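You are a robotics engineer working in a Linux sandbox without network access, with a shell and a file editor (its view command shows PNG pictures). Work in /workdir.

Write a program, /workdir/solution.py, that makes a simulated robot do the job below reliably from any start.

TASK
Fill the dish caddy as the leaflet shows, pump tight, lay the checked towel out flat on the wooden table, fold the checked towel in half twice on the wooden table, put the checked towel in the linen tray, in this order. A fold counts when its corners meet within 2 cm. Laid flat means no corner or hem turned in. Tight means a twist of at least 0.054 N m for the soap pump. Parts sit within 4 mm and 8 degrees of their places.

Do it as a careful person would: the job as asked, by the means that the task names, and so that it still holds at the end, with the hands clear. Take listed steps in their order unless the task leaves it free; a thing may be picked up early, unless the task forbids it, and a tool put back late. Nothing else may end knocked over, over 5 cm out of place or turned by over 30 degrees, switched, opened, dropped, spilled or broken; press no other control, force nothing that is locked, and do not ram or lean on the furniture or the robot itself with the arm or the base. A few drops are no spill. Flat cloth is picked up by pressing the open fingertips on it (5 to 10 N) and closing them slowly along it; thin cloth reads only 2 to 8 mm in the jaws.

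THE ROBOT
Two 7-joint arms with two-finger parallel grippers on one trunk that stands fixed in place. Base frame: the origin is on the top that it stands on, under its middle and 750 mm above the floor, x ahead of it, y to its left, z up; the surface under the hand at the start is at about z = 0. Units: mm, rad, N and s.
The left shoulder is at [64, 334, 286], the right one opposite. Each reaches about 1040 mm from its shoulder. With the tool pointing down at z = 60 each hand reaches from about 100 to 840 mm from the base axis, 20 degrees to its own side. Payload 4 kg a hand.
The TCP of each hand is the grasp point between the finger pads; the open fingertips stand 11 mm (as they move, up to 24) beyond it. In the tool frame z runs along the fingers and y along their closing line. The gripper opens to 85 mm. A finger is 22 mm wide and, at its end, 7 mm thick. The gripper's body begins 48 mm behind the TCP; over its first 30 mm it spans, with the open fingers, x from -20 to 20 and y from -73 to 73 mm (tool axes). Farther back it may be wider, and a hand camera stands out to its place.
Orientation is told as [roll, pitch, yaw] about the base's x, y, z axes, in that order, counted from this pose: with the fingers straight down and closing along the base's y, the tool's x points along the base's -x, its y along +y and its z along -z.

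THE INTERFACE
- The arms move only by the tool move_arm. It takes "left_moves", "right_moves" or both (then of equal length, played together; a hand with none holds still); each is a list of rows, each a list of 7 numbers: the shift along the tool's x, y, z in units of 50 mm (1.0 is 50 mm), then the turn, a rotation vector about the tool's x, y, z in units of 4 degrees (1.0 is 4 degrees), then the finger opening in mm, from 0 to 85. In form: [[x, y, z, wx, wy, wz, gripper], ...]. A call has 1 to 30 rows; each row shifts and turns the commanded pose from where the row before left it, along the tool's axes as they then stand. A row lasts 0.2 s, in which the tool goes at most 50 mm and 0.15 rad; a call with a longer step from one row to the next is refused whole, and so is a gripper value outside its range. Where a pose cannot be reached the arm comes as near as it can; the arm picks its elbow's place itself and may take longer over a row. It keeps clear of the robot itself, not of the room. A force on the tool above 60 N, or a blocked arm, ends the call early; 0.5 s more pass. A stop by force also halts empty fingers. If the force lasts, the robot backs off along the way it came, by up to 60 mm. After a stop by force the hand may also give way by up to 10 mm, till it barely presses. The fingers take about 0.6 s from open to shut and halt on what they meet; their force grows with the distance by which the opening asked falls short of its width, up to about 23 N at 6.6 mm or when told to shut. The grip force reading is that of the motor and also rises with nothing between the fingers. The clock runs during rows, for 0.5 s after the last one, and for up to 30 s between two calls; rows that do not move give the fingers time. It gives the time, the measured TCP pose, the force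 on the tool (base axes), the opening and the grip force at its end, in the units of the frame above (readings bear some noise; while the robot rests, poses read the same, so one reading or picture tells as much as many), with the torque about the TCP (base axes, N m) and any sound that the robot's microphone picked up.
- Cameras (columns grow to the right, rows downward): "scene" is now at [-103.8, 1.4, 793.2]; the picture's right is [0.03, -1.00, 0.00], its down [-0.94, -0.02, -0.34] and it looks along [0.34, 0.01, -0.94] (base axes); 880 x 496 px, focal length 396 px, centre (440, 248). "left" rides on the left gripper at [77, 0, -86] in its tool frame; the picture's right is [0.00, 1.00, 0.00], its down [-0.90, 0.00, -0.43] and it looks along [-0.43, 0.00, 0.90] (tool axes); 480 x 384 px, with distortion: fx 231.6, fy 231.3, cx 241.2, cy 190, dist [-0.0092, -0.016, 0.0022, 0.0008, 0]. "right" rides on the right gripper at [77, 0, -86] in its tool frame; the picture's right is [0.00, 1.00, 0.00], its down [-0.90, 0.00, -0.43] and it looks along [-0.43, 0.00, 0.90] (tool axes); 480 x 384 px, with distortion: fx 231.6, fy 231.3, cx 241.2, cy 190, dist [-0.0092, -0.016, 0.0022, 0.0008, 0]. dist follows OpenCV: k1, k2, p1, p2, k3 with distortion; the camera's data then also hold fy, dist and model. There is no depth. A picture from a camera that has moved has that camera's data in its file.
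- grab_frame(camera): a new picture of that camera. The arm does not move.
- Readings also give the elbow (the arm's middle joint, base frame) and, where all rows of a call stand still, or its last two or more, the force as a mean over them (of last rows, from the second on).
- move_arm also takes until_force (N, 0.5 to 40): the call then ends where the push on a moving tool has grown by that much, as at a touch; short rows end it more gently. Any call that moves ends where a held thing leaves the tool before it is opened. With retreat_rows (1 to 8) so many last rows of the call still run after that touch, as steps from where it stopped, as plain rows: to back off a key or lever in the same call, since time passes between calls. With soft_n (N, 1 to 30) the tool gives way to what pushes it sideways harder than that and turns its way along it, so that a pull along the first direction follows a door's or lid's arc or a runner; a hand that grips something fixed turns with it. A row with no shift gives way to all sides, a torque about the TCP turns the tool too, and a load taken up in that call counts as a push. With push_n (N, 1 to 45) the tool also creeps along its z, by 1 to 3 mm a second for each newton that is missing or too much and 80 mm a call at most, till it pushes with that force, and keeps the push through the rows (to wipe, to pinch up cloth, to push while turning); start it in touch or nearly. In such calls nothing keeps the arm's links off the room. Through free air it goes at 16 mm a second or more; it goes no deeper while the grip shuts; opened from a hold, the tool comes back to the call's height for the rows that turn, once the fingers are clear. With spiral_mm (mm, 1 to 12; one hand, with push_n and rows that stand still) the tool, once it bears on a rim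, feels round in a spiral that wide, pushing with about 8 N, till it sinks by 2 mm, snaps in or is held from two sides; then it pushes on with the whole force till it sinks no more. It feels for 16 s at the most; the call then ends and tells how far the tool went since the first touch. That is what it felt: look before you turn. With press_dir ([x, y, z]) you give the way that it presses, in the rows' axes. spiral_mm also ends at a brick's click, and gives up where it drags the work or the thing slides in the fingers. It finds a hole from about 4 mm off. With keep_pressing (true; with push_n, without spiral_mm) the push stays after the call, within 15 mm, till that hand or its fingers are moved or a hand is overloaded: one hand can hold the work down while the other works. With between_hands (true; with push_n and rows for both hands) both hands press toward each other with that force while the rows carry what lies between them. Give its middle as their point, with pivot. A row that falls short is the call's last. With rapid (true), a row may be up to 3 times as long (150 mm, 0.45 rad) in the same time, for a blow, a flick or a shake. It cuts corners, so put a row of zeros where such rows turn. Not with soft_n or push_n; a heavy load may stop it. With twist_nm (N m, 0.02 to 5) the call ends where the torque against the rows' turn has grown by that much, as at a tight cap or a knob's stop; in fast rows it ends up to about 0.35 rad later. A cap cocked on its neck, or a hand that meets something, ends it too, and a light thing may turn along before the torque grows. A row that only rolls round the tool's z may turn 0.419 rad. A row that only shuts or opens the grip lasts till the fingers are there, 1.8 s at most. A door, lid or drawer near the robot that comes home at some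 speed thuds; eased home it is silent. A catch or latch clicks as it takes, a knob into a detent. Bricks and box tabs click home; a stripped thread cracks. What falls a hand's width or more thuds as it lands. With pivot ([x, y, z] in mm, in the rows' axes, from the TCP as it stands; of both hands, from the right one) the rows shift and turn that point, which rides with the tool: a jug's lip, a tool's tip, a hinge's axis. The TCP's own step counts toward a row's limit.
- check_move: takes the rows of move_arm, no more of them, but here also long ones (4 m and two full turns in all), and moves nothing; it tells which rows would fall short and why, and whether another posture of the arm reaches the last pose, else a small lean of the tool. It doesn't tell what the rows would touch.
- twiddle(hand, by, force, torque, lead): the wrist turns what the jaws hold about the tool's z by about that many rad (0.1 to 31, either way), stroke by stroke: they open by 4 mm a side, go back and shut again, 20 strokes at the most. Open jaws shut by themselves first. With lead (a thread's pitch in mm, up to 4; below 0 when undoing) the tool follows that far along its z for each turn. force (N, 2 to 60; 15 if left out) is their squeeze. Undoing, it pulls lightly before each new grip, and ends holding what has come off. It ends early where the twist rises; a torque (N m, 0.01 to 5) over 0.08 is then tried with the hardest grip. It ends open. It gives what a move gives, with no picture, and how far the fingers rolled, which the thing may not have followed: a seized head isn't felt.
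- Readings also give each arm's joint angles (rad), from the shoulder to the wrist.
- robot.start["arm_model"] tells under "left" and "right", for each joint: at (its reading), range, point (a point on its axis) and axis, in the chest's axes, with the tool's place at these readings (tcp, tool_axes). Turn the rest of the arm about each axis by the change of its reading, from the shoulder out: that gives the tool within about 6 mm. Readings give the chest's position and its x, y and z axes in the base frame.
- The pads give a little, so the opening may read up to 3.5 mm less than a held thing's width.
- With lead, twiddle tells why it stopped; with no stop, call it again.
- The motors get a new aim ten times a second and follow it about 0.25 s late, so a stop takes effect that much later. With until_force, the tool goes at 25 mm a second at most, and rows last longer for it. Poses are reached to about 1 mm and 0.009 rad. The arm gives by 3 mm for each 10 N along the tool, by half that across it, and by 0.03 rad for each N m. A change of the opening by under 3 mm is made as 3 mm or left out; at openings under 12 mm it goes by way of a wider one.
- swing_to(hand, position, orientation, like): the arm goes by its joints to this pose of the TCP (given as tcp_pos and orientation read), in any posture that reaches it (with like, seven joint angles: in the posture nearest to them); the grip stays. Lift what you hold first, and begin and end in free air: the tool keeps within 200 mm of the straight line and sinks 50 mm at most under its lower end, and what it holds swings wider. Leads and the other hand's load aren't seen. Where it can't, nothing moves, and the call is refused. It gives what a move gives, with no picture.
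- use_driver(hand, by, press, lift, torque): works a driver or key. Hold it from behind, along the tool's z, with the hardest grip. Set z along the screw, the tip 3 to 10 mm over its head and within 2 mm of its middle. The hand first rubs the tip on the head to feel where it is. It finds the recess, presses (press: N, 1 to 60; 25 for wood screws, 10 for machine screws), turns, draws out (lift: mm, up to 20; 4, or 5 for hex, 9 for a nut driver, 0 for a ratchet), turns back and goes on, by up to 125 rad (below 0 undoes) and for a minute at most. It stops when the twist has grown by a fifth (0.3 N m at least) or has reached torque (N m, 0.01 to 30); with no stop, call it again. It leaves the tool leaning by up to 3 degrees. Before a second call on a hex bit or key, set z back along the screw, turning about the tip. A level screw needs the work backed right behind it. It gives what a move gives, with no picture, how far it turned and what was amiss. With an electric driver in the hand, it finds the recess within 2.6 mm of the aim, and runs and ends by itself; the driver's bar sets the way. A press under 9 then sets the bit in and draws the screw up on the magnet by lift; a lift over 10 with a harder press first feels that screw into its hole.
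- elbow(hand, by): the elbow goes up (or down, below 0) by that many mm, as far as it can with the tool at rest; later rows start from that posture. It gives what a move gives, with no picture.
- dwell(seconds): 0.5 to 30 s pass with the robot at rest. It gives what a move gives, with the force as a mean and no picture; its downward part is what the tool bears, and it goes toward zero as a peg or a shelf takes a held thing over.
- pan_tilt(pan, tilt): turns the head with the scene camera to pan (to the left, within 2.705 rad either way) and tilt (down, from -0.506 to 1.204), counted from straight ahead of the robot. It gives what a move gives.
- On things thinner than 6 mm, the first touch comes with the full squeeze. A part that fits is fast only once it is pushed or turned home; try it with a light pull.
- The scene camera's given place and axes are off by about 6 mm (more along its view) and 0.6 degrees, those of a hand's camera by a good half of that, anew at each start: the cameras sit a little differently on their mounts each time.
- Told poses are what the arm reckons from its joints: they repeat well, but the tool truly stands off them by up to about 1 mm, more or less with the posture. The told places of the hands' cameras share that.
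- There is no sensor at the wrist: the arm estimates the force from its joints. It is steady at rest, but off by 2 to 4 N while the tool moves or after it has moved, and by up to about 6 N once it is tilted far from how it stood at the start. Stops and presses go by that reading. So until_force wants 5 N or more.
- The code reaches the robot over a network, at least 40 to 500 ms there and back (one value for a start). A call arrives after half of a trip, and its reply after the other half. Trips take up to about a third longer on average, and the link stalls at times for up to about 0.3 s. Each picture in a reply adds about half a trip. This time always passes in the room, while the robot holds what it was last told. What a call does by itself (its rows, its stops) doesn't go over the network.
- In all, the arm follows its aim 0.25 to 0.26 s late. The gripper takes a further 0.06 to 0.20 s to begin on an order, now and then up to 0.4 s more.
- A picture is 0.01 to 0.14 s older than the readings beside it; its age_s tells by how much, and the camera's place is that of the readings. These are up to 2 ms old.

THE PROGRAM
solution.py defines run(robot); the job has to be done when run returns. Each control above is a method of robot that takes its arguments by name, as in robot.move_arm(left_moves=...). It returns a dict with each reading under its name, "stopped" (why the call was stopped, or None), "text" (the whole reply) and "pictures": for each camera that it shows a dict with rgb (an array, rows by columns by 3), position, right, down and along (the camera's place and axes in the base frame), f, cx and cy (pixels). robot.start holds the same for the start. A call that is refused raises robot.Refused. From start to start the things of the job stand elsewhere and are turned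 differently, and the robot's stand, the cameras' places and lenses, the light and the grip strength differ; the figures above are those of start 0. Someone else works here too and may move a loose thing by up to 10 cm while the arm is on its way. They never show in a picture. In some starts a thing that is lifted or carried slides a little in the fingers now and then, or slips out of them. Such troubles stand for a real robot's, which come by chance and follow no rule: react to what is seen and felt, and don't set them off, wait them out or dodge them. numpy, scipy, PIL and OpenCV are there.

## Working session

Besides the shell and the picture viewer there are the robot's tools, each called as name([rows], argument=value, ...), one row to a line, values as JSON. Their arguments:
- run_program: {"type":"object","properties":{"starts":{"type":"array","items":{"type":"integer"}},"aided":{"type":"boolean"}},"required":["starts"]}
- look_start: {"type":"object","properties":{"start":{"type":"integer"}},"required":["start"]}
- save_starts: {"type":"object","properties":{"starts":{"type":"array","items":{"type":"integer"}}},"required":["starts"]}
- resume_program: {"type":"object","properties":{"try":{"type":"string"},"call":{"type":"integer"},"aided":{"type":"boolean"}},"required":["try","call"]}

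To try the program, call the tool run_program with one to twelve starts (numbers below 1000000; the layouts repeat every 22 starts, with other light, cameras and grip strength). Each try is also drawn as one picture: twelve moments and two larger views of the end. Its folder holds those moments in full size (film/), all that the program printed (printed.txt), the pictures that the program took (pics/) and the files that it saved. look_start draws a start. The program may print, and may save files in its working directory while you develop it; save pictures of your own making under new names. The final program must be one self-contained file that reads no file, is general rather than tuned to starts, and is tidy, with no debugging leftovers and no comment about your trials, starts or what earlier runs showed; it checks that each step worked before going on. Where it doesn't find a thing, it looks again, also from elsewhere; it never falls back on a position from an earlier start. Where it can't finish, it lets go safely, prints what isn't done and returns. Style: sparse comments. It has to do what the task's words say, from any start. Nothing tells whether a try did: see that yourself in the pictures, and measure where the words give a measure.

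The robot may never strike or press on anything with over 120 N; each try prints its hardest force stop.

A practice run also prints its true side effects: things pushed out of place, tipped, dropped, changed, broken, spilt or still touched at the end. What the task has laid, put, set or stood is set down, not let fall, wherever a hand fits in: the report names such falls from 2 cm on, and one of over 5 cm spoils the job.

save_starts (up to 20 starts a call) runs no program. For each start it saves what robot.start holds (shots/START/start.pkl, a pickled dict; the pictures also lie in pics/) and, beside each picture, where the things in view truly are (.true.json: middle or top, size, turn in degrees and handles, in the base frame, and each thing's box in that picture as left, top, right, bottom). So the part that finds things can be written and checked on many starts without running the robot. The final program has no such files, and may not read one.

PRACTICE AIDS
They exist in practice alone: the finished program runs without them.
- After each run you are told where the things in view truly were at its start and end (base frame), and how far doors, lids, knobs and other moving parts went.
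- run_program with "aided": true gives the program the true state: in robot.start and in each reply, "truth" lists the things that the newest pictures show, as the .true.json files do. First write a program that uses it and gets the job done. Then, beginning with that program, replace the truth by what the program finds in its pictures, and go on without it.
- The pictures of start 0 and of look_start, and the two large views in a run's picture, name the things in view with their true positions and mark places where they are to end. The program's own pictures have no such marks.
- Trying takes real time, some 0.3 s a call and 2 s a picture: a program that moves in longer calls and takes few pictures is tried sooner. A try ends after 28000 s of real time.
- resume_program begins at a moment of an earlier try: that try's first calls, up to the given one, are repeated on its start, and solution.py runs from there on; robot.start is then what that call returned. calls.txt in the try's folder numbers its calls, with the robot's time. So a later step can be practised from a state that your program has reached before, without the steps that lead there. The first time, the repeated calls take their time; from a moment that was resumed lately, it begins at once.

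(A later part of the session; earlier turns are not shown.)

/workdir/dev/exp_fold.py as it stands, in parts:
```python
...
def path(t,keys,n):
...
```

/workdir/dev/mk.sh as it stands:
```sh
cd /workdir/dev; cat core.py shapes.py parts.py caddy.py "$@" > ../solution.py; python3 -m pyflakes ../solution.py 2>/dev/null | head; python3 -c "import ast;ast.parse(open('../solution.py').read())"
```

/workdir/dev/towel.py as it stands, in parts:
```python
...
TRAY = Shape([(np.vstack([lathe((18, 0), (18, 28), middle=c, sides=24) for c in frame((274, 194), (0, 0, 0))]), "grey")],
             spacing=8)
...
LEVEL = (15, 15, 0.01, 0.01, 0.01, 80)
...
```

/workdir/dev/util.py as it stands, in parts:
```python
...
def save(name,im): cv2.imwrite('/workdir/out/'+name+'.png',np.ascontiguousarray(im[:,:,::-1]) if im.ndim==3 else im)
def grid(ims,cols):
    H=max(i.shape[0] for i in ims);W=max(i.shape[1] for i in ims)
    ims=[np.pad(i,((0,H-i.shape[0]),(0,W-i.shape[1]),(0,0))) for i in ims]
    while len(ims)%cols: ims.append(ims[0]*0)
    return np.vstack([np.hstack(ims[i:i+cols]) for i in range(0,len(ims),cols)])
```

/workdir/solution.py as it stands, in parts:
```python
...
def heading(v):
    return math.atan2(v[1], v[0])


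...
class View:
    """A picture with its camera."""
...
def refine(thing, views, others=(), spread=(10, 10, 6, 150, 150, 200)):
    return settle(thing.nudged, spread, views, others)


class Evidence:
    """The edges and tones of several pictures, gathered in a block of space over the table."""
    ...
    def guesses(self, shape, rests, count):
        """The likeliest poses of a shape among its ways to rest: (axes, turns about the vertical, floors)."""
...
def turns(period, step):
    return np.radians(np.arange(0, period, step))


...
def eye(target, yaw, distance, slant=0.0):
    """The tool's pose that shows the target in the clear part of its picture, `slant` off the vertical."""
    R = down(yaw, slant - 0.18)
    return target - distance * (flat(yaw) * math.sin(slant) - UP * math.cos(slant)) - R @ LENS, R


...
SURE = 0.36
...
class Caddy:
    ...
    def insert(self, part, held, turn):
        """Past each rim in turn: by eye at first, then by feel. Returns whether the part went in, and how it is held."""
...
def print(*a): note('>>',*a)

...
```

```bash
cd /workdir; cat dev/caddy.py
```

```text
# ---------------------------------------------------------------- filling the caddy

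SURE = 0.36
TRIES = 8
THREAD, PITCH, TWIST = 4 * math.pi, 3.0, 0.078
OVERVIEW = [((170, 30, 30), 1.57, 330, -0.2), ((160, 0, 30), 2.3, 330, 0.1), ((180, 0, 30), 3.14, 300, 0.2),
            ((160, 0, 30), 4.71, 330, 0.3)]
CLOSE_UP = [((0, 0, 30), 3.14, 210, 0.1), ((0, 0, 30), 1.9, 230, 0.1)]


class Caddy:
    """Finds the caddy and its parts and puts them together with the right hand."""

    def __init__(self, rig):
        self.rig, self.hand, self.arm = rig, "right", rig.arm["right"]
        self.station = self.caddy = self.post = None
        self.things, self.done, self.opening = {}, [], OPEN

    def others(self, part):
        return [*(Thing(shape, self.station.p, self.station.R) for shape in (SURROUNDINGS, BOARD)), self.caddy,
                *(thing for name, thing in self.things.items() if name != part.name)]

    def screens(self, part):
        return self.others(part)[1:]

    def track_caddy(self, views, spread, extra=()):
        screens = [self.things[name] for name in self.things if name in self.done] + list(extra)
        caddy = refine(self.caddy, views, screens, (spread, spread, 0.01, 0.01, 0.01, 10 * spread))
        if caddy.score > SURE * 0.8:
            self.caddy = caddy

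    def views(self, looks, shift=(0, 0, 0)):
        views = []
        for target, yaw, distance, slant in looks:
            for lean in (0, -0.25, 0.25):
                p, R = eye(self.station.world(vec(*target) + shift), yaw, distance, slant + lean)
                if self.arm.solve(p, R)[1] > 0.07 and hand_room(p, R, [OPEN], self.others(CUP)) > 12:
                    self.rig.fly({self.hand: (p, R)}, 160)
                    views.append(self.rig.look(self.hand))
                    break
        return views

    def find_station(self):
        """Finds the board, then fits it and the hand camera's true mount to a round of pictures."""
        rig = self.rig
        for y, yaw in ((-520, 1.57), (-560, 2.8), (-350, 2.4), (-680, 1.3)):
            rig.fly({self.hand: eye(vec(390, y, 0), yaw, 420, -0.1)}, 300)
            view = rig.look(self.hand)
            guesses = Evidence([view], (120, y - 220), (560, y + 220), STATION.tones, 4, 76).guesses(
                STATION, [(np.eye(3), turns(360, 5), [0])], 3)
            self.station = max((refine(g, [view], spread=(15, 15, 0.01, 0.01, 0.01, 80)) for g in guesses),
                               key=lambda t: t.score)
            if self.station.score < 0.25:
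                continue
            self.caddy = Thing(CADDY, self.station.p, self.station.R)
            guess, views = self.station, self.views(OVERVIEW + CLOSE_UP)

            def place(x):
                rig.offset[self.hand] = x[6:]
                for v in views:
                    v.mount(x[6:])
                return guess.nudged(x)

            self.station = settle(place, (15, 15, 0.01, 0.01, 0.01, 40, 3, 3, 4, 6, 6, 6), views,
                                  reaches=(16, 12, 8, 6, 4, 3, 2, 1.5))
            if self.station.score > SURE:
                self.caddy, self.post = (Thing(shape, self.station.p, self.station.R) for shape in (CADDY, POST))
                self.track_caddy(views, 3)
                return views[:len(OVERVIEW)]
        raise Failed("the caddy was not found")

    def search(self, part, evidence, views):
        screens = self.screens(part)
        found = [refine(guess, views, screens) for guess in evidence.guesses(part.shape, part.rests, 8)]
        if part is PUMP:
            best = max(found, key=lambda t: t.score)
            found += [refine(Thing(part.shape, best.p, best.R @ rz(a)), views, screens) for a in turns(360, 45)]
        if part.name in self.things:
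            found.append(refine(self.things[part.name], views, screens))
        free = [t for t in found if room(t.world(np.vstack(part.shape.cores)), screens) > -2 or self.seated(part, t)]
        return max(free, key=lambda t: t.score, default=None)

    def survey(self, views=None):
        """Finds every part that is not yet in the caddy, looking farther afield for those that are missing."""
        wanted = [part for part in (FLASK, SPONGE, PUMP, CUP, BRUSH) if part.name not in self.done]
        if views is None:
            views = self.views(OVERVIEW[:1])
            if all(p.name in self.things and refine(self.things[p.name], views, self.screens(p),
                                                    (1, 1, 1, 20, 20, 20)).score > SURE for p in wanted):
                return
            views += self.views(OVERVIEW[1:])
        for shift in ((0, 0, 0), (-110, 0, 0), (30, 190, 0), (0, -150, 0), (60, 0, 0), (-60, 330, 0)):
            if any(shift):
                views = self.views(OVERVIEW, shift)
            middle = self.station.world(vec(165, 10, 0) + shift)
            evidence = Evidence(views, middle - (190, 240, 0), middle + (190, 240, 0),
                                {tone for part in wanted for tone in part.shape.tones}, top=150)
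            for part in list(wanted):
                thing = self.search(part, evidence, views)
                self.things.pop(part.name, None)
                if thing and thing.score > SURE:
                    self.things[part.name] = thing
                    wanted.remove(part)
            if not wanted:
                return
        if any(part is self.next_part() for part in wanted):
            raise Failed(f"the {self.next_part().name} was not found")

    def next_part(self):
        return next(part for part in PARTS if part.name not in self.done)

    def seat(self, part):
        base = self.post if part is PARKED_PUMP else self.caddy
        p = base.world(part.seat)
        if part is PUMP and FLASK.name in self.things:
            p = at_height(self.things[FLASK.name].world(48 * UP), p[2])
        return Thing(part.shape, p, base.R)

    def seated(self, part, thing):
        seat = self.seat(part)
        off = thing.p - seat.p
        tilt = min(thing.tilt(), math.pi - thing.tilt()) if part is SPONGE else thing.tilt()
        if part.name == PUMP.name:
            return norm(off[:2]) < 5 and -18 < off[2] < 8 and tilt < 0.2
        return norm(off[:2]) < 3.2 and abs(off[2]) < 4.5 and tilt < 0.1

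    def align(self, part, held):
        """One picture shows both the held part and its seat. Returns the part's pose in the tool's frame."""
        rig = self.rig
        if not self.holding():
            raise Slipped(f"the {part.name} has left the fingers")
        tool, view = Thing(None, *rig.pose(self.hand)), rig.look(self.hand)
        fits = [settle(lambda x: guess.nudged(x).on(tool), (1.5, 0.7, 1.5, 15, 15, 25), [view], self.screens(part),
                       (6, 4, 3, 2, 1.5))
                for guess in (held.nudged(np.r_[-sag * UP @ tool.R, 0, turn, 0])
                              for sag, turn in ((0, 0), (4, 0), (8, 0), (12, 0), (0, 70), (0, -70), (0, 150), (0, -150)))]
        best = max(fits, key=lambda t: t.score + 0.08 * (t is fits[0]))
        if best.score < 0.25:
            return held
        if part is PUMP:
            self.things[FLASK.name] = refine(self.things[FLASK.name], [view], [self.caddy, best], (1, 1, 0.3, 3, 3, 10))
        elif part is PARKED_PUMP:
            self.post = refine(self.post, [view], [best], (0.8, 0.8, 0.3, 0.1, 0.1, 0.1))
        else:
            self.track_caddy([view], 0.8, [best])
        return best.within(tool)

    def holding(self):
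        asked, squeeze = self.rig.grip[self.hand], self.rig.now[self.hand + "_grip_force"]
        return self.rig.width(self.hand) > asked + 1.5 or (asked > 5 and squeeze > 2)

    def shut(self, opening, width):
        """Closes the fingers slowly on something of this width."""
        rig, firm = self.rig, max(min(width - 12, 0.66 * width), 0)
        widths = [*np.arange(opening - 4, max(width - 8, 0), -4), firm]
        with contextlib.suppress(Slipped):
            rig.trace({self.hand: [rig.pose(self.hand)] * len(widths)}, widths)
        with contextlib.suppress(Slipped):
            rig.trace({self.hand: [rig.pose(self.hand)] * 3}, [firm] * 3)

    def take(self, part, start, grasp, opening):
        """Looks once more from close by, and grips. Returns the part's pose in the tool's frame."""
        rig, hand = self.rig, self.hand
        R = start.R @ grasp.R
        rig.fly({hand: (start.world(grasp.p) - 70 * R[:, 2], R)}, 160)
        start = refine(start, [rig.look(hand)], self.screens(part), (6, 6, 1.2, 25, 25, 100))
        if start.score < SURE * 0.85:
            raise Failed(f"the {part.name} is not where it was")
        p, R = start.world(grasp.p), start.R @ grasp.R
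        self.opening = min(opening, OPEN)
        rig.set_grip([hand], self.opening)
        rig.move({hand: (p - 38 * R[:, 2], R)})
        if rig.move({hand: (p, R)}, step=10, until_force=11) and norm(rig.pos(hand) - p) > 3.5:
            raise Failed(f"the fingers met something on the way to the {part.name}")
        self.shut(self.opening, grasp.width)
        if not self.holding() or rig.width(hand) > grasp.width + 4:
            raise Failed(f"the {part.name} is not between the fingers")
        held = Thing(part.shape, start.p, start.R).within(Thing(None, *rig.pose(hand)))
        return held.nudged(vec(0, -held.world(grasp.p @ UP * UP)[1], 0, 0, 0, 0))

    def tool_for(self, held, end, above=0.0):
        R = end.R @ held.R.T
        return end.p + above * UP - R @ held.p, R

    def carry(self, part, held, goal):
        """To the goal, no higher than the things on the way ask for."""
        rig, start = self.rig, self.rig.pose(self.hand)
        cloud = np.vstack([hand_cloud(round(rig.width(self.hand)))[::3], held.world(held.shape.point[::3])])
        laps = rig.route(self.hand, goal)[1]
        for height in range(int(start[0][2]) + 20, 260, 15):
            ends = [(at_height(p, max(p[2], height)), R) for p, R in (start, goal)]
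            if all(room(p + cloud @ R.T, self.others(part)) > 11 for p, R in blend(*ends, np.linspace(0, 1, 30), laps)[0]):
                break
        rig.fly({self.hand: goal}, height)

    def lower(self, held, end, to=-3, rims=(), force=6):
        """Straight down, gently where it may touch. Returns how far above the end the held thing stopped."""
        p, R = self.tool_for(held, end)
        heights = [self.rig.pos(self.hand)[2] - p[2]]
        while heights[-1] > to:
            slow = any(-3 < heights[-1] - rim < 8 for rim in (0, *rims))
            heights.append(max(heights[-1] - (2 if slow else 5), to))
        self.rig.trace({self.hand: [(p + h * UP, R) for h in heights]}, until_force=force)
        return self.rig.pos(self.hand)[2] - p[2]

    def insert(self, part, held, turn):
        """Past each rim in turn: by eye at first, then by feel. Returns whether the part went in, and how it is held."""
        rig, hand = self.rig, self.hand

        def end(across=0.0, along=0.0, swing=0.0):
            seat = self.seat(part)
            jaws = unit(at_height(seat.R @ turn @ held.R[1], 0))
            return Thing(part.shape, seat.p + along * jaws + across * np.cross(jaws, UP), rot(swing * jaws) @ seat.R @ turn)

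        self.carry(part, held, self.tool_for(held, end(), part.rims[0] + 16))
        held = self.align(part, held)
        for rim, to in zip(part.rims, [r + 6 for r in part.rims[1:]] + [-3]):
            for attempt, grope in enumerate(part.gropes):
                if attempt == 0 or (not any(grope) and part is not PARKED_PUMP):
                    rig.move({hand: self.tool_for(held, end(), rim + 4)}, step=12)
                    held = self.align(part, held)
                p, R = self.tool_for(held, end(*grope), rim + 3)
                if hand_room(p - (rim + 3) * UP, R, [round(rig.width(hand))], self.others(part)) < -1:
                    return False, held
                rig.move({hand: (p, R)}, step=12)
                short = self.lower(held, end(*grope), to, [rim])
                if max(to, 0) + 3.5 < short < rim - 6:
                    short = self.lower(held, end(*grope), to, force=12)
                if short < max(to, 0) + 3.5:
                    break
            else:
                return False, held
        return True, held

    def let_go(self, width):
        rig, hand = self.rig, self.hand
        rig.trace({hand: [rig.pose(hand)] * 4}, [min(width + more, OPEN) for more in (0, 5, 10, 10)])
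        rig.shift([hand], -55 * rig.axes(hand)[:, 2], step=20)
        rig.set_grip([hand], OPEN)

    def move_part(self, part):
        """One pick and place: into the seat, or to a spot with more room. Returns which it was."""
        (start, grasp, opening, end), direct = plan_part(
            self.arm, part, self.things[part.name], self.seat(part), self.station, self.others(part))
        taken, placed = self.take(part, start, grasp, opening), False
        try:
            if direct:
                placed, held = self.insert(part, taken, self.seat(part).R.T @ end.R)
        except Slipped:
            raise
        except Failed as why:
            print(f"{part.name}: {why}")
        if not placed:
            held, end = taken, start if direct else end
            self.carry(part, held, self.tool_for(held, end, 18))
            self.lower(held, end, -3)
        self.things[part.name] = held.on(Thing(None, *self.rig.pose(self.hand)))
        self.let_go(grasp.width)
        return placed

    def inspect(self, part):
        """Whether the part sits in its place, by two close looks."""
        target = self.station.own(self.seat(part).p)
        views = self.views([(target, yaw, 215, slant) for yaw, slant in ((3.14, 0.25), (1.7, 0.1))])
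        self.track_caddy(views, 5, [self.things[part.name]])
        guesses = [self.things[part.name]]
        if part.name == PUMP.name:
            guesses = [Thing(STANDING_PUMP, guesses[0].p, rz(a)) for a in turns(360, 12)]
        thing = self.things[part.name] = max((refine(guess, views, self.screens(part), (4, 4, 4, 50, 50, 120))
                                              for guess in guesses), key=lambda t: t.score)
        return thing.score > SURE * 0.8 and self.seated(part, thing)

    def screw(self):
        """Turns the pump down by its collar, the nozzle between the fingers, till it is tight."""
        rig, hand, pump = self.rig, self.hand, self.things[PUMP.name]
        lowest = heading(pump.p - self.arm.point[0]) + 0.3
        yaw = lowest + 5.7 - (lowest + 5.7 - heading(pump.R[:, 0])) % math.pi
        rig.fly({hand: (pump.p + 75 * UP, down(yaw))}, 190)
        if rig.move({hand: (pump.p + 17.5 * UP, down(yaw))}, step=12, until_force=11):
            raise Failed("the fingers met something on the way to the collar")
        turned, tight = 0.0, False
        while not tight and turned < THREAD + 4:
            stroke = float(np.clip(THREAD - 0.5 - turned, 0.15, 1))
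            if yaw - stroke < lowest + 0.2:
                rig.set_grip([hand], OPEN)
                yaw += math.pi
                rig.move({hand: (at_height(pump.p, rig.pos(hand)[2]), down(yaw))})
            tight = "twist" in (rig.call("twiddle", hand=hand, by=stroke, lead=PITCH, torque=TWIST) or "")
            rig.grip[hand] = rig.width(hand)
            if not 26 < rig.width(hand) < 55:
                raise Failed("the collar was not between the fingers")
            turned += rig.now["fingers rolled"]
            yaw += wrap(heading(-rig.axes(hand)[:, 0]) - yaw)
        if tight:
            self.shut(45, 30)
            rig.trace({hand: [(rig.pos(hand), down(yaw - a)) for a in (0.03, 0.06, 0.085, 0.085)]})
        self.things[PUMP.name] = Thing(pump.shape, rig.pos(hand) - 17.5 * UP, pump.R)
        rig.set_grip([hand], OPEN)
        rig.shift([hand], 60 * UP)
        return tight and self.inspect(PUMP) and self.things[PUMP.name].p[2] < self.seat(PUMP).p[2] - 3

    def back_off(self):
        rig, hand = self.rig, self.hand
        rig.set_grip([hand], min(max(rig.width(hand), self.opening), OPEN))
        if rig.pos(hand)[2] < 150:
            rig.shift([hand], -50 * rig.axes(hand)[:, 2], step=20, until_force=30)
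        rig.set_grip([hand], OPEN)

    def put(self, part):
        """One attempt at a part. Returns whether it then sits in its place."""
        def there(stage):
            return part.name in self.things and self.seated(stage, self.things[part.name]) and self.inspect(stage)

        if not there(part):
            if not (part is PUMP and there(PARKED_PUMP)):
                self.survey()
                if part is PUMP and self.things[part.name].tilt() > 0.3:
                    if not (self.move_part(PARKED_PUMP) and there(PARKED_PUMP)):
                        return False
            if not ((self.seated(part, self.things[part.name]) or self.move_part(part)) and self.inspect(part)):
                return False
        return part is not PUMP or self.screw()

    def fill(self):
        self.survey(self.find_station())
        for part in PARTS:
            for _ in range(TRIES):
                try:
                    if self.put(part):
                        self.done.append(part.name)
                        break
                except Failed as why:
                    print(f"{part.name}: {why}")
                    self.back_off()
            else:
                raise Failed(f"the {part.name} could not be put in its place")
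```

```bash
cd /workdir; sh dev/mk.sh cloth.py towel.py; cat > dev/t24.py <<'EOF'
import sys,time; sys.path.insert(0,'/workdir/dev'); from util import *
exec(open('/workdir/solution.py').read()); note=lambda *a:None
ims=[]
for run,n in (('082',-1),('084',-1),('048_start0',3),('048_start0',-1),('081',0)):
    F=sorted(glob.glob(f'/workdir/runs/{run}*/pics/*scene.png')); view=View(pic(F[n])); t0=time.time()
    g=Evidence([view], (60, -350), (620, 560), TRAY.tones, 5, 32).guesses(TRAY, [(np.eye(3), turns(180, 4) - math.pi / 2, [0])], 3)
    T=[refine(x,[view],spread=LEVEL) for x in g]; print(run,[(t.p.round(),round(math.degrees(heading(t.R[:,0]))),round(t.score,2)) for t in T],round(time.time()-t0,1),SURE); ims.append(view.rgb[60:420,100:700])
save('a',grid(ims[:4],2))
EOF
python3 dev/t24.py
```

```text
082 [(array([378., 362.,  -0.]), -1, 0.5), (array([378., 362.,  -0.]), -1, 0.5), (array([352., 363.,  -0.]), -1, 0.42)] 0.1 0.36
084 [(array([422., 289.,   0.]), 89, 0.39), (array([422., 289.,   0.]), -91, 0.38), (array([359., 247.,  -0.]), 0, 0.35)] 0.1 0.36
048_start0 [(array([378., 362.,  -0.]), -1, 0.5), (array([378., 362.,  -0.]), -1, 0.5), (array([373., -35.,   0.]), 89, 0.46)] 0.1 0.36
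048_start0 [(array([369.,  98.,  -0.]), -1, 0.35), (array([380.,  98.,  -0.]), -1, 0.45), (array([388.,  90.,   0.]), -6, 0.23)] 0.2 0.36
081 [(array([378., 362.,  -0.]), -1, 0.5), (array([378., 362.,  -0.]), -1, 0.5), (array([380., -16.,  -0.]), -1, 0.35)] 0.2 0.36
```

View /workdir/out/a.png

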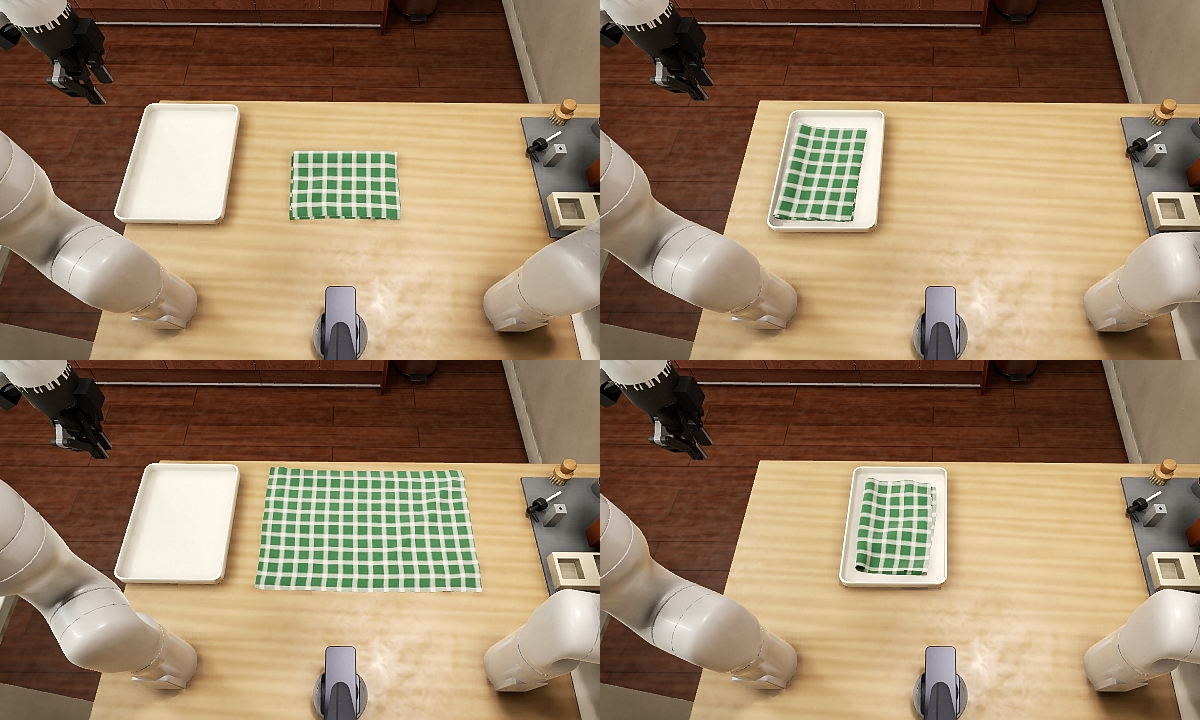

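```bash
cd /workdir; ls dev; wc -l dev/*.py; cat dev/mk.sh; cat dev/core.py
```

```text
base0.py
caddy.py
cat.py
cloth.py
cloth_v2.py
core.py
dbg.py
dbg2.py
e1.py
e10.py
e11.py
e2.py
e3.py
e4.py
e5.py
e6.py
e7.py
e8.py
e9.py
exp_fold.py
exp_move.py
exp_screw.py
exp_survey.py
hc.py
last.sh
lg.sh
mk.sh
mkv.sh
mock.py
mont.py
parts.py
run_caddy.py
run_e.py
run_flat.py
run_x.py
shapes.py
sheet.py
sm.py
t1.py
t10.py
t11.py
t12.py
t13.py
t14.py
t15.py
t16.py
t17.py
t18.py
t19.py
t2.py
t20.py
t21.py
t22.py
t23.py
t24.py
t3.py
t4.py
t5.py
t6.py
t7.py
t8.py
t9.py
tl.sh
top.py
towel.py
towel_old.py
towel_v2.py
towel_v3.py
tr.py
two.py
util.py
v.py
zoom.py
    24 dev/base0.py
   338 dev/caddy.py
     4 dev/cat.py
   204 dev/cloth.py
   193 dev/cloth_v2.py
   367 dev/core.py
    34 dev/dbg.py
    68 dev/dbg2.py
    16 dev/e1.py
     6 dev/e10.py
     4 dev/e11.py
    24 dev/e2.py
    10 dev/e3.py
    18 dev/e4.py
    16 dev/e5.py
    17 dev/e6.py
     3 dev/e7.py
    17 dev/e8.py
    10 dev/e9.py
   271 dev/exp_fold.py
    73 dev/exp_move.py
    13 dev/exp_screw.py
    19 dev/exp_survey.py
     5 dev/hc.py
    32 dev/mock.py
    18 dev/mont.py
   186 dev/parts.py
     6 dev/run_caddy.py
     8 dev/run_e.py
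     8 dev/run_flat.py
    80 dev/run_x.py
   265 dev/shapes.py
    18 dev/sheet.py
    18 dev/sm.py
    11 dev/t1.py
    28 dev/t10.py
     7 dev/t11.py
    36 dev/t12.py
    13 dev/t13.py
    16 dev/t14.py
    10 dev/t15.py
    13 dev/t16.py
    13 dev/t17.py
    12 dev/t18.py
     9 dev/t19.py
    18 dev/t2.py
    12 dev/t20.py
    13 dev/t21.py
    19 dev/t22.py
    16 dev/t23.py
     8 dev/t24.py
    14 dev/t3.py
    13 dev/t4.py
    17 dev/t5.py
    10 dev/t6.py
    63 dev/t7.py
     8 dev/t8.py
    21 dev/t9.py
    14 dev/top.py
   534 dev/towel.py
   265 dev/towel_old.py
   394 dev/towel_v2.py
   456 dev/towel_v3.py
    18 dev/tr.py
     5 dev/two.py
    10 dev/util.py
     1 dev/v.py
    25 dev/zoom.py
  4515 total
cd /workdir/dev; cat core.py shapes.py parts.py caddy.py "$@" > ../solution.py; python3 -m pyflakes ../solution.py 2>/dev/null | head; python3 -c "import ast;ast.parse(open('../solution.py').read())"
import collections
import contextlib
import functools
import itertools
import math

import cv2
import numpy as np
from scipy import ndimage, spatial
from scipy.spatial.transform import Rotation

UP = np.array([0.0, 0.0, 1.0])
POINTING_DOWN = np.diag([-1.0, 1.0, -1.0])
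HANDS = ("left", "right")
OPEN = 85.0
WRIST = 309.0
LENS = np.array([77.0, 0.0, -86.0])


class Failed(Exception):
    """A step did not work."""


class Slipped(Failed):
    """A held thing left the fingers."""


class Moved(Failed):
    """A thing no longer lies as it was seen."""


# ---------------------------------------------------------------- geometry

def vec(*a):
    return np.array(a, float)


def norm(v):
    return float(np.linalg.norm(v))


def unit(v):
    return np.asarray(v, float) / max(norm(v), 1e-9)


def rot(v):
    return Rotation.from_rotvec(np.asarray(v, float)).as_matrix()


def rotvec(R):
    return Rotation.from_matrix(R).as_rotvec()


def rz(a):
    c, s = math.cos(a), math.sin(a)
    return np.array([[c, -s, 0], [s, c, 0], [0, 0, 1.0]])


def heading(v):
    return math.atan2(v[1], v[0])


def flat(a):
    return vec(math.cos(a), math.sin(a), 0)


def wrap(a, period=2 * math.pi):
    return (a + period / 2) % period - period / 2


def at_height(p, z):
    return vec(p[0], p[1], z)


def level_grid(low, high, res, z):
    x, y = np.meshgrid(np.arange(low[0], high[0], res), np.arange(low[1], high[1], res), indexing="ij")
    return np.stack([x, y, np.full(x.shape, float(z))], -1)


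def disc(radius):
    n = 2 * int(round(radius)) + 1
    return cv2.getStructuringElement(cv2.MORPH_ELLIPSE, (n, n))


def down(yaw=0.0, lean=0.0):
    """Tool axes: fingers down, their tips leaning by `lean` toward the heading `yaw`."""
    return rz(yaw) @ rot([0, -lean, 0]) @ POINTING_DOWN


def spin_between(A, B):
    rel = B @ A.T
    return math.atan2(rel[1, 0] - rel[0, 1], rel[0, 0] + rel[1, 1])


def blend(start, goal, fractions, laps=0):
    """Poses on the straight line, with `laps` more turns about the vertical, and the angle turned."""
    (p0, R0), (p1, R1) = start, goal
    spin = spin_between(R0, R1)
    rest = rotvec(rz(-spin) @ R1 @ R0.T)
    spin += laps * 2 * math.pi
    return [(p0 + (p1 - p0) * t, rz(spin * t) @ rot(rest * t) @ R0) for t in fractions], abs(spin) + norm(rest)


def eased(n):
    t = np.arange(1, n + 1) / n
    return t * t * (3 - 2 * t)


# ---------------------------------------------------------------- the robot

def tip_length(width):
    """How far the fingertips stand beyond the TCP."""
    return 24 - 13 * ((width - 10) / 75) ** 2


def hand_blocks(width):
    """Convex pieces of fingers and palm in the tool frame, as (z, y from, y to, half x) sections."""
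    e, g = tip_length(width), width / 2
    finger = [[(e, g, g + 7, 11), (e - 18, g, g + 13, 11), (e - 38, g, g + 15, 11)],
              [(e - 36, g + 1, g + 17, 14), (e - 50, g + 1, g + 23, 17), (e - 62, g + 1, g + 31, 18)],
              [(e - 52, g, g + 20, 19), (-80, 8, 48 + g * 0.6, 19), (-100, 8, 48 + g * 0.4, 19)]]
    blocks = [[(x, s * y, z) for z, a, b, half in part for y in (a, b) for x in (-half, half)]
              for part in finger for s in (-1, 1)]
    blocks.append([(x, y, z) for z, half in ((-48, 20), (-100, 36)) for y in (-32, 32) for x in (-half, half)])
    return [np.array(b, float) for b in blocks]


class Arm:
    """Kinematics of one arm."""

    def __init__(self, model, chest):
        self.zero = np.array(model["at"])
        self.limit = np.array(model["range"])
        self.point = np.array(model["point"]) + chest
        self.axis = np.array([unit(a) for a in model["axis"]])
        self.tcp = np.array(model["tcp"]) + chest
        self.axes = np.array(model["tool_axes"]).T

    def forward(self, q):
        turns = Rotation.from_rotvec(self.axis * (q - self.zero)[:, None]).as_matrix()
        R, t, points, axes = np.eye(3), np.zeros(3), [], []
        for p, a, T in zip(self.point, self.axis, turns):
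            points.append(R @ p + t)
            axes.append(R @ a)
            t = R @ (p - T @ p) + t
            R = R @ T
        return R @ self.tcp + t, R @ self.axes, np.array(points), np.array(axes)

    def follow(self, q, p, R, steps=8):
        """The joint angles nearest to q that reach the pose, and the miss in mm."""
        miss = 1e9
        for _ in range(steps):
            tp, tR, points, axes = self.forward(q)
            err = np.r_[p - tp, 300 * rotvec(R @ tR.T)]
            miss = norm(err)
            if miss < 0.5:
                break
            J = np.vstack([np.cross(axes, tp - points).T, 300 * axes.T])
            step = J.T @ np.linalg.solve(J @ J.T + 100 * np.eye(6), err)
            q = q + step * min(1, 0.5 / max(norm(step), 1e-9))
        return q, miss

    def margin(self, q):
        return float(np.min(np.minimum(q - self.limit[:, 0], self.limit[:, 1] - q)))

    def solve(self, p, R):
        """The elbow-up posture for a pose and its margin to the joints' ends (below 0: out of reach)."""
        out = heading(p - WRIST * R[:, 2] - self.point[0])
        q = vec(out * np.sign(self.axis[0, 2]), 0.4, 0, 1.6, 0, 1.15, 0)
        _, tR, _, axes = self.forward(q)
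        q[6] = spin_between(tR, R) * np.sign(axes[6, 2])
        q, miss = self.follow(q, p, R, 25)
        q = wrap(q)
        return q, min(self.margin(q), q[3] - 0.3) if miss < 2 else -1.0


class View:
    """A picture with its camera."""

    def __init__(self, picture):
        self.tool = None
        self.rgb = np.ascontiguousarray(picture["rgb"])
        self.h, self.w = self.rgb.shape[:2]
        self.pos = np.array(picture["position"], float)
        u, _, vt = np.linalg.svd(np.array([picture[k] for k in ("right", "down", "along")], float).T)
        self.R = u @ vt
        self.f = vec(picture["f"], picture.get("fy", picture["f"]))
        self.c = vec(picture["cx"], picture["cy"]) - 0.5
        self.dist = np.array(picture.get("dist", np.zeros(5)), float)
        self.told = self.pos, self.R
        self.free = np.ones((self.h, self.w), np.uint8)

    def mount(self, offset):
        """Corrects the camera's place by a shift (mm) and a turn (mrad) in its own axes."""
        pos, R = self.told
        self.pos, self.R = pos + R @ offset[:3], R @ rot(offset[3:] / 1000)

    def mask_hand(self, p, R, width):
        self.tool = p, R
        for block in hand_blocks(width):
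            hull = cv2.convexHull(np.clip(self.project(p + block @ R.T), -2000, 2000).astype(np.int32))
            cv2.fillConvexPoly(self.free, hull, 0)
        self.free = cv2.erode(self.free, disc(10))

    def sees(self, P):
        uv = self.project(P)
        u, v = np.rint(uv[..., 0]).astype(int), np.rint(uv[..., 1]).astype(int)
        inside = (u >= 2) & (u < self.w - 2) & (v >= 2) & (v < self.h - 2) & ((P - self.pos) @ self.R[:, 2] > 20)
        return inside & (self.free[np.clip(v, 0, self.h - 1), np.clip(u, 0, self.w - 1)] > 0)

    def distort(self, n):
        k1, k2, p1, p2, k3 = self.dist
        x, y = n[..., 0], n[..., 1]
        r2 = np.minimum(x * x + y * y, 2.2)
        k = 1 + r2 * (k1 + r2 * (k2 + r2 * k3))
        return np.stack([x * k + 2 * p1 * x * y + p2 * (r2 + 2 * x * x),
                         y * k + 2 * p2 * x * y + p1 * (r2 + 2 * y * y)], -1)

    def project(self, P):
        c = (np.asarray(P, float) - self.pos) @ self.R
        return self.distort(c[..., :2] / np.maximum(c[..., 2:], 1.0)) * self.f + self.c

    def rays(self, uv):
        goal = (np.asarray(uv, float) - self.c) / self.f
        n = goal.copy()
        for _ in range(6):
            n += goal - self.distort(n)
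        d = np.concatenate([n, np.ones(n.shape[:-1] + (1,))], -1) @ self.R.T
        return d / np.linalg.norm(d, axis=-1, keepdims=True)

    def on_plane(self, uv, z=0.0):
        d = self.rays(uv)
        return self.pos + d * (z - self.pos[2]) / np.minimum(d[..., 2:], -1e-3)


class Rig:
    """Moves the hands along poses and takes pictures."""

    def __init__(self, robot):
        self.robot = robot
        self.now = robot.start
        chest = np.array(robot.start["chest position"])
        self.arm = {h: Arm(robot.start["arm_model"][h], chest) for h in HANDS}
        self.grip = {h: OPEN if self.width(h) > 20 else 0.0 for h in HANDS}
        self.offset = {camera: np.zeros(6) for camera in HANDS + ("scene",)}

    def pos(self, hand):
        return np.array(self.now[hand + "_tcp_pos"], float)

    def axes(self, hand):
        return Rotation.from_euler("xyz", self.now[hand + "_orientation"]).as_matrix() @ POINTING_DOWN

    def pose(self, hand):
        return self.pos(hand), self.axes(hand)

    def joints(self, hand):
        return np.array(self.now[hand + "_joint angles"], float)

    def width(self, hand):
        return self.now[hand + "_width"]

    def force(self, hand):
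        return np.array(self.now[hand + "_wrist_force"], float)

    def call(self, name, **args):
        try:
            self.now = getattr(self.robot, name)(**args)
        except self.robot.Refused as why:
            raise Failed(f"{name} was refused: {why}")
        stopped = self.now["stopped"]
        if stopped and "left the tool" in stopped:
            raise Slipped(stopped)
        return stopped

    def look(self, camera):
        view = View(self.robot.grab_frame(camera=camera)["pictures"][camera])
        view.mount(self.offset[camera])
        if camera in HANDS:
            view.mask_hand(*self.pose(camera), self.width(camera))
        return view

    def trace(self, paths, grips=None, **options):
        """Sends each hand through its list of poses, one row each. Returns why it stopped, if it did."""
        rows = {}
        for hand, poses in paths.items():
            p0, R0 = self.pose(hand)
            rows[hand] = []
            for i, (p, R) in enumerate(poses):
                grip = self.grip[hand] if grips is None else grips[i]
                row = *(R0.T @ (p - p0) / 50), *(rotvec(R0.T @ R) / math.radians(4)), grip
                rows[hand].append([float(x) for x in row])
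                p0, R0 = p, R
            self.grip[hand] = rows[hand][-1][-1]
        for i in range(0, max(map(len, rows.values())), 30):
            stopped = self.call("move_arm", **{h + "_moves": r[i:i + 30] for h, r in rows.items()}, **options)
            if stopped:
                return stopped
        return None

    def route(self, hand, goal):
        """Which way round the wrist should turn: (margin to the joints' ends, laps, angle)."""
        arm, start, options = self.arm[hand], self.pose(hand), []
        for laps in (0, 1, -1):
            angle = blend(start, goal, [], laps)[1]
            if laps and (angle > 7.5 or options[0][0] >= 0):
                continue
            n = math.ceil(max(angle / 0.4, norm(goal[0] - start[0]) / 70, 1))
            q, worst = self.joints(hand), 0.0
            for p, R in blend(start, goal, np.arange(1, n + 1) / n, laps)[0]:
                q, miss = arm.follow(q, p, R)
                worst = min(worst, arm.margin(q), 0 if miss < 3 else -1)
            options.append((worst, laps, angle))
        return max(options, key=lambda o: o[0] - 0.01 * o[2])

    def move(self, goals, step=45, ease=False, **options):
        """Straight lines to a pose for one hand or both. A stop that was not asked for is a failure."""
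        routes = {h: self.route(h, goal) for h, goal in goals.items()}
        rows = max(max(norm(goals[h][0] - self.pos(h)) / step, r[2] / 0.14) for h, r in routes.items())
        n = max(1, math.ceil(rows * (1.5 if ease else 1)))
        fractions = eased(n) if ease else np.arange(1, n + 1) / n
        stopped = self.trace({h: blend(self.pose(h), goal, fractions, routes[h][1])[0]
                              for h, goal in goals.items()}, **options)
        if options:
            return stopped
        if stopped:
            raise Failed(stopped)
        for hand, (p, R) in goals.items():
            if norm(self.pos(hand) - p) > 12 or norm(rotvec(self.axes(hand).T @ R)) > 0.12:
                raise Failed(f"the {hand} hand fell short of its goal")
        return None

    def shift(self, hands, by, **options):
        return self.move({h: (self.pos(h) + by, self.axes(h)) for h in hands}, **options)

    def set_grip(self, hands, width):
        self.trace({h: [self.pose(h)] for h in hands}, [width])

    def raise_elbow(self, hand):
        best = self.arm[hand].forward(self.arm[hand].solve(*self.pose(hand))[0])[2][3]
        elbow = np.array(self.now[hand + "_elbow"])
        if norm(elbow - best) > 110 and best[2] > elbow[2] + 10:
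            self.call("elbow", hand=hand, by=float(best[2] - elbow[2]))

    def fly(self, goals, height):
        """Up to a safe height, across, and down to the goals."""
        low = {h: (at_height(self.pos(h), height), self.axes(h)) for h in goals if self.pos(h)[2] < height - 5}
        if low:
            self.move(low)
        across = {h: (at_height(p, max(p[2], height)), R) for h, (p, R) in goals.items()}
        for hand, (p, R) in across.items():
            self.raise_elbow(hand)
            if self.route(hand, (p, R))[0] < -0.08:
                self.swing(hand, p, R)
        self.move(across)
        for hand in goals:
            self.raise_elbow(hand)
        if any(p[2] < height for p, _ in goals.values()):
            self.move(goals)

    def swing(self, hand, p, R):
        """Changes the arm's posture by its joints, well above the table."""
        high = 330
        if self.pos(hand)[2] < high - 5:
            self.move({hand: (at_height(self.pos(hand), high), self.axes(hand))})
        p = at_height(p, max(p[2], high))
        self.call("swing_to", hand=hand, position=p.tolist(), like=self.arm[hand].solve(p, R)[0].tolist(),
                  orientation=Rotation.from_matrix(R @ POINTING_DOWN).as_euler("xyz").tolist())
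```

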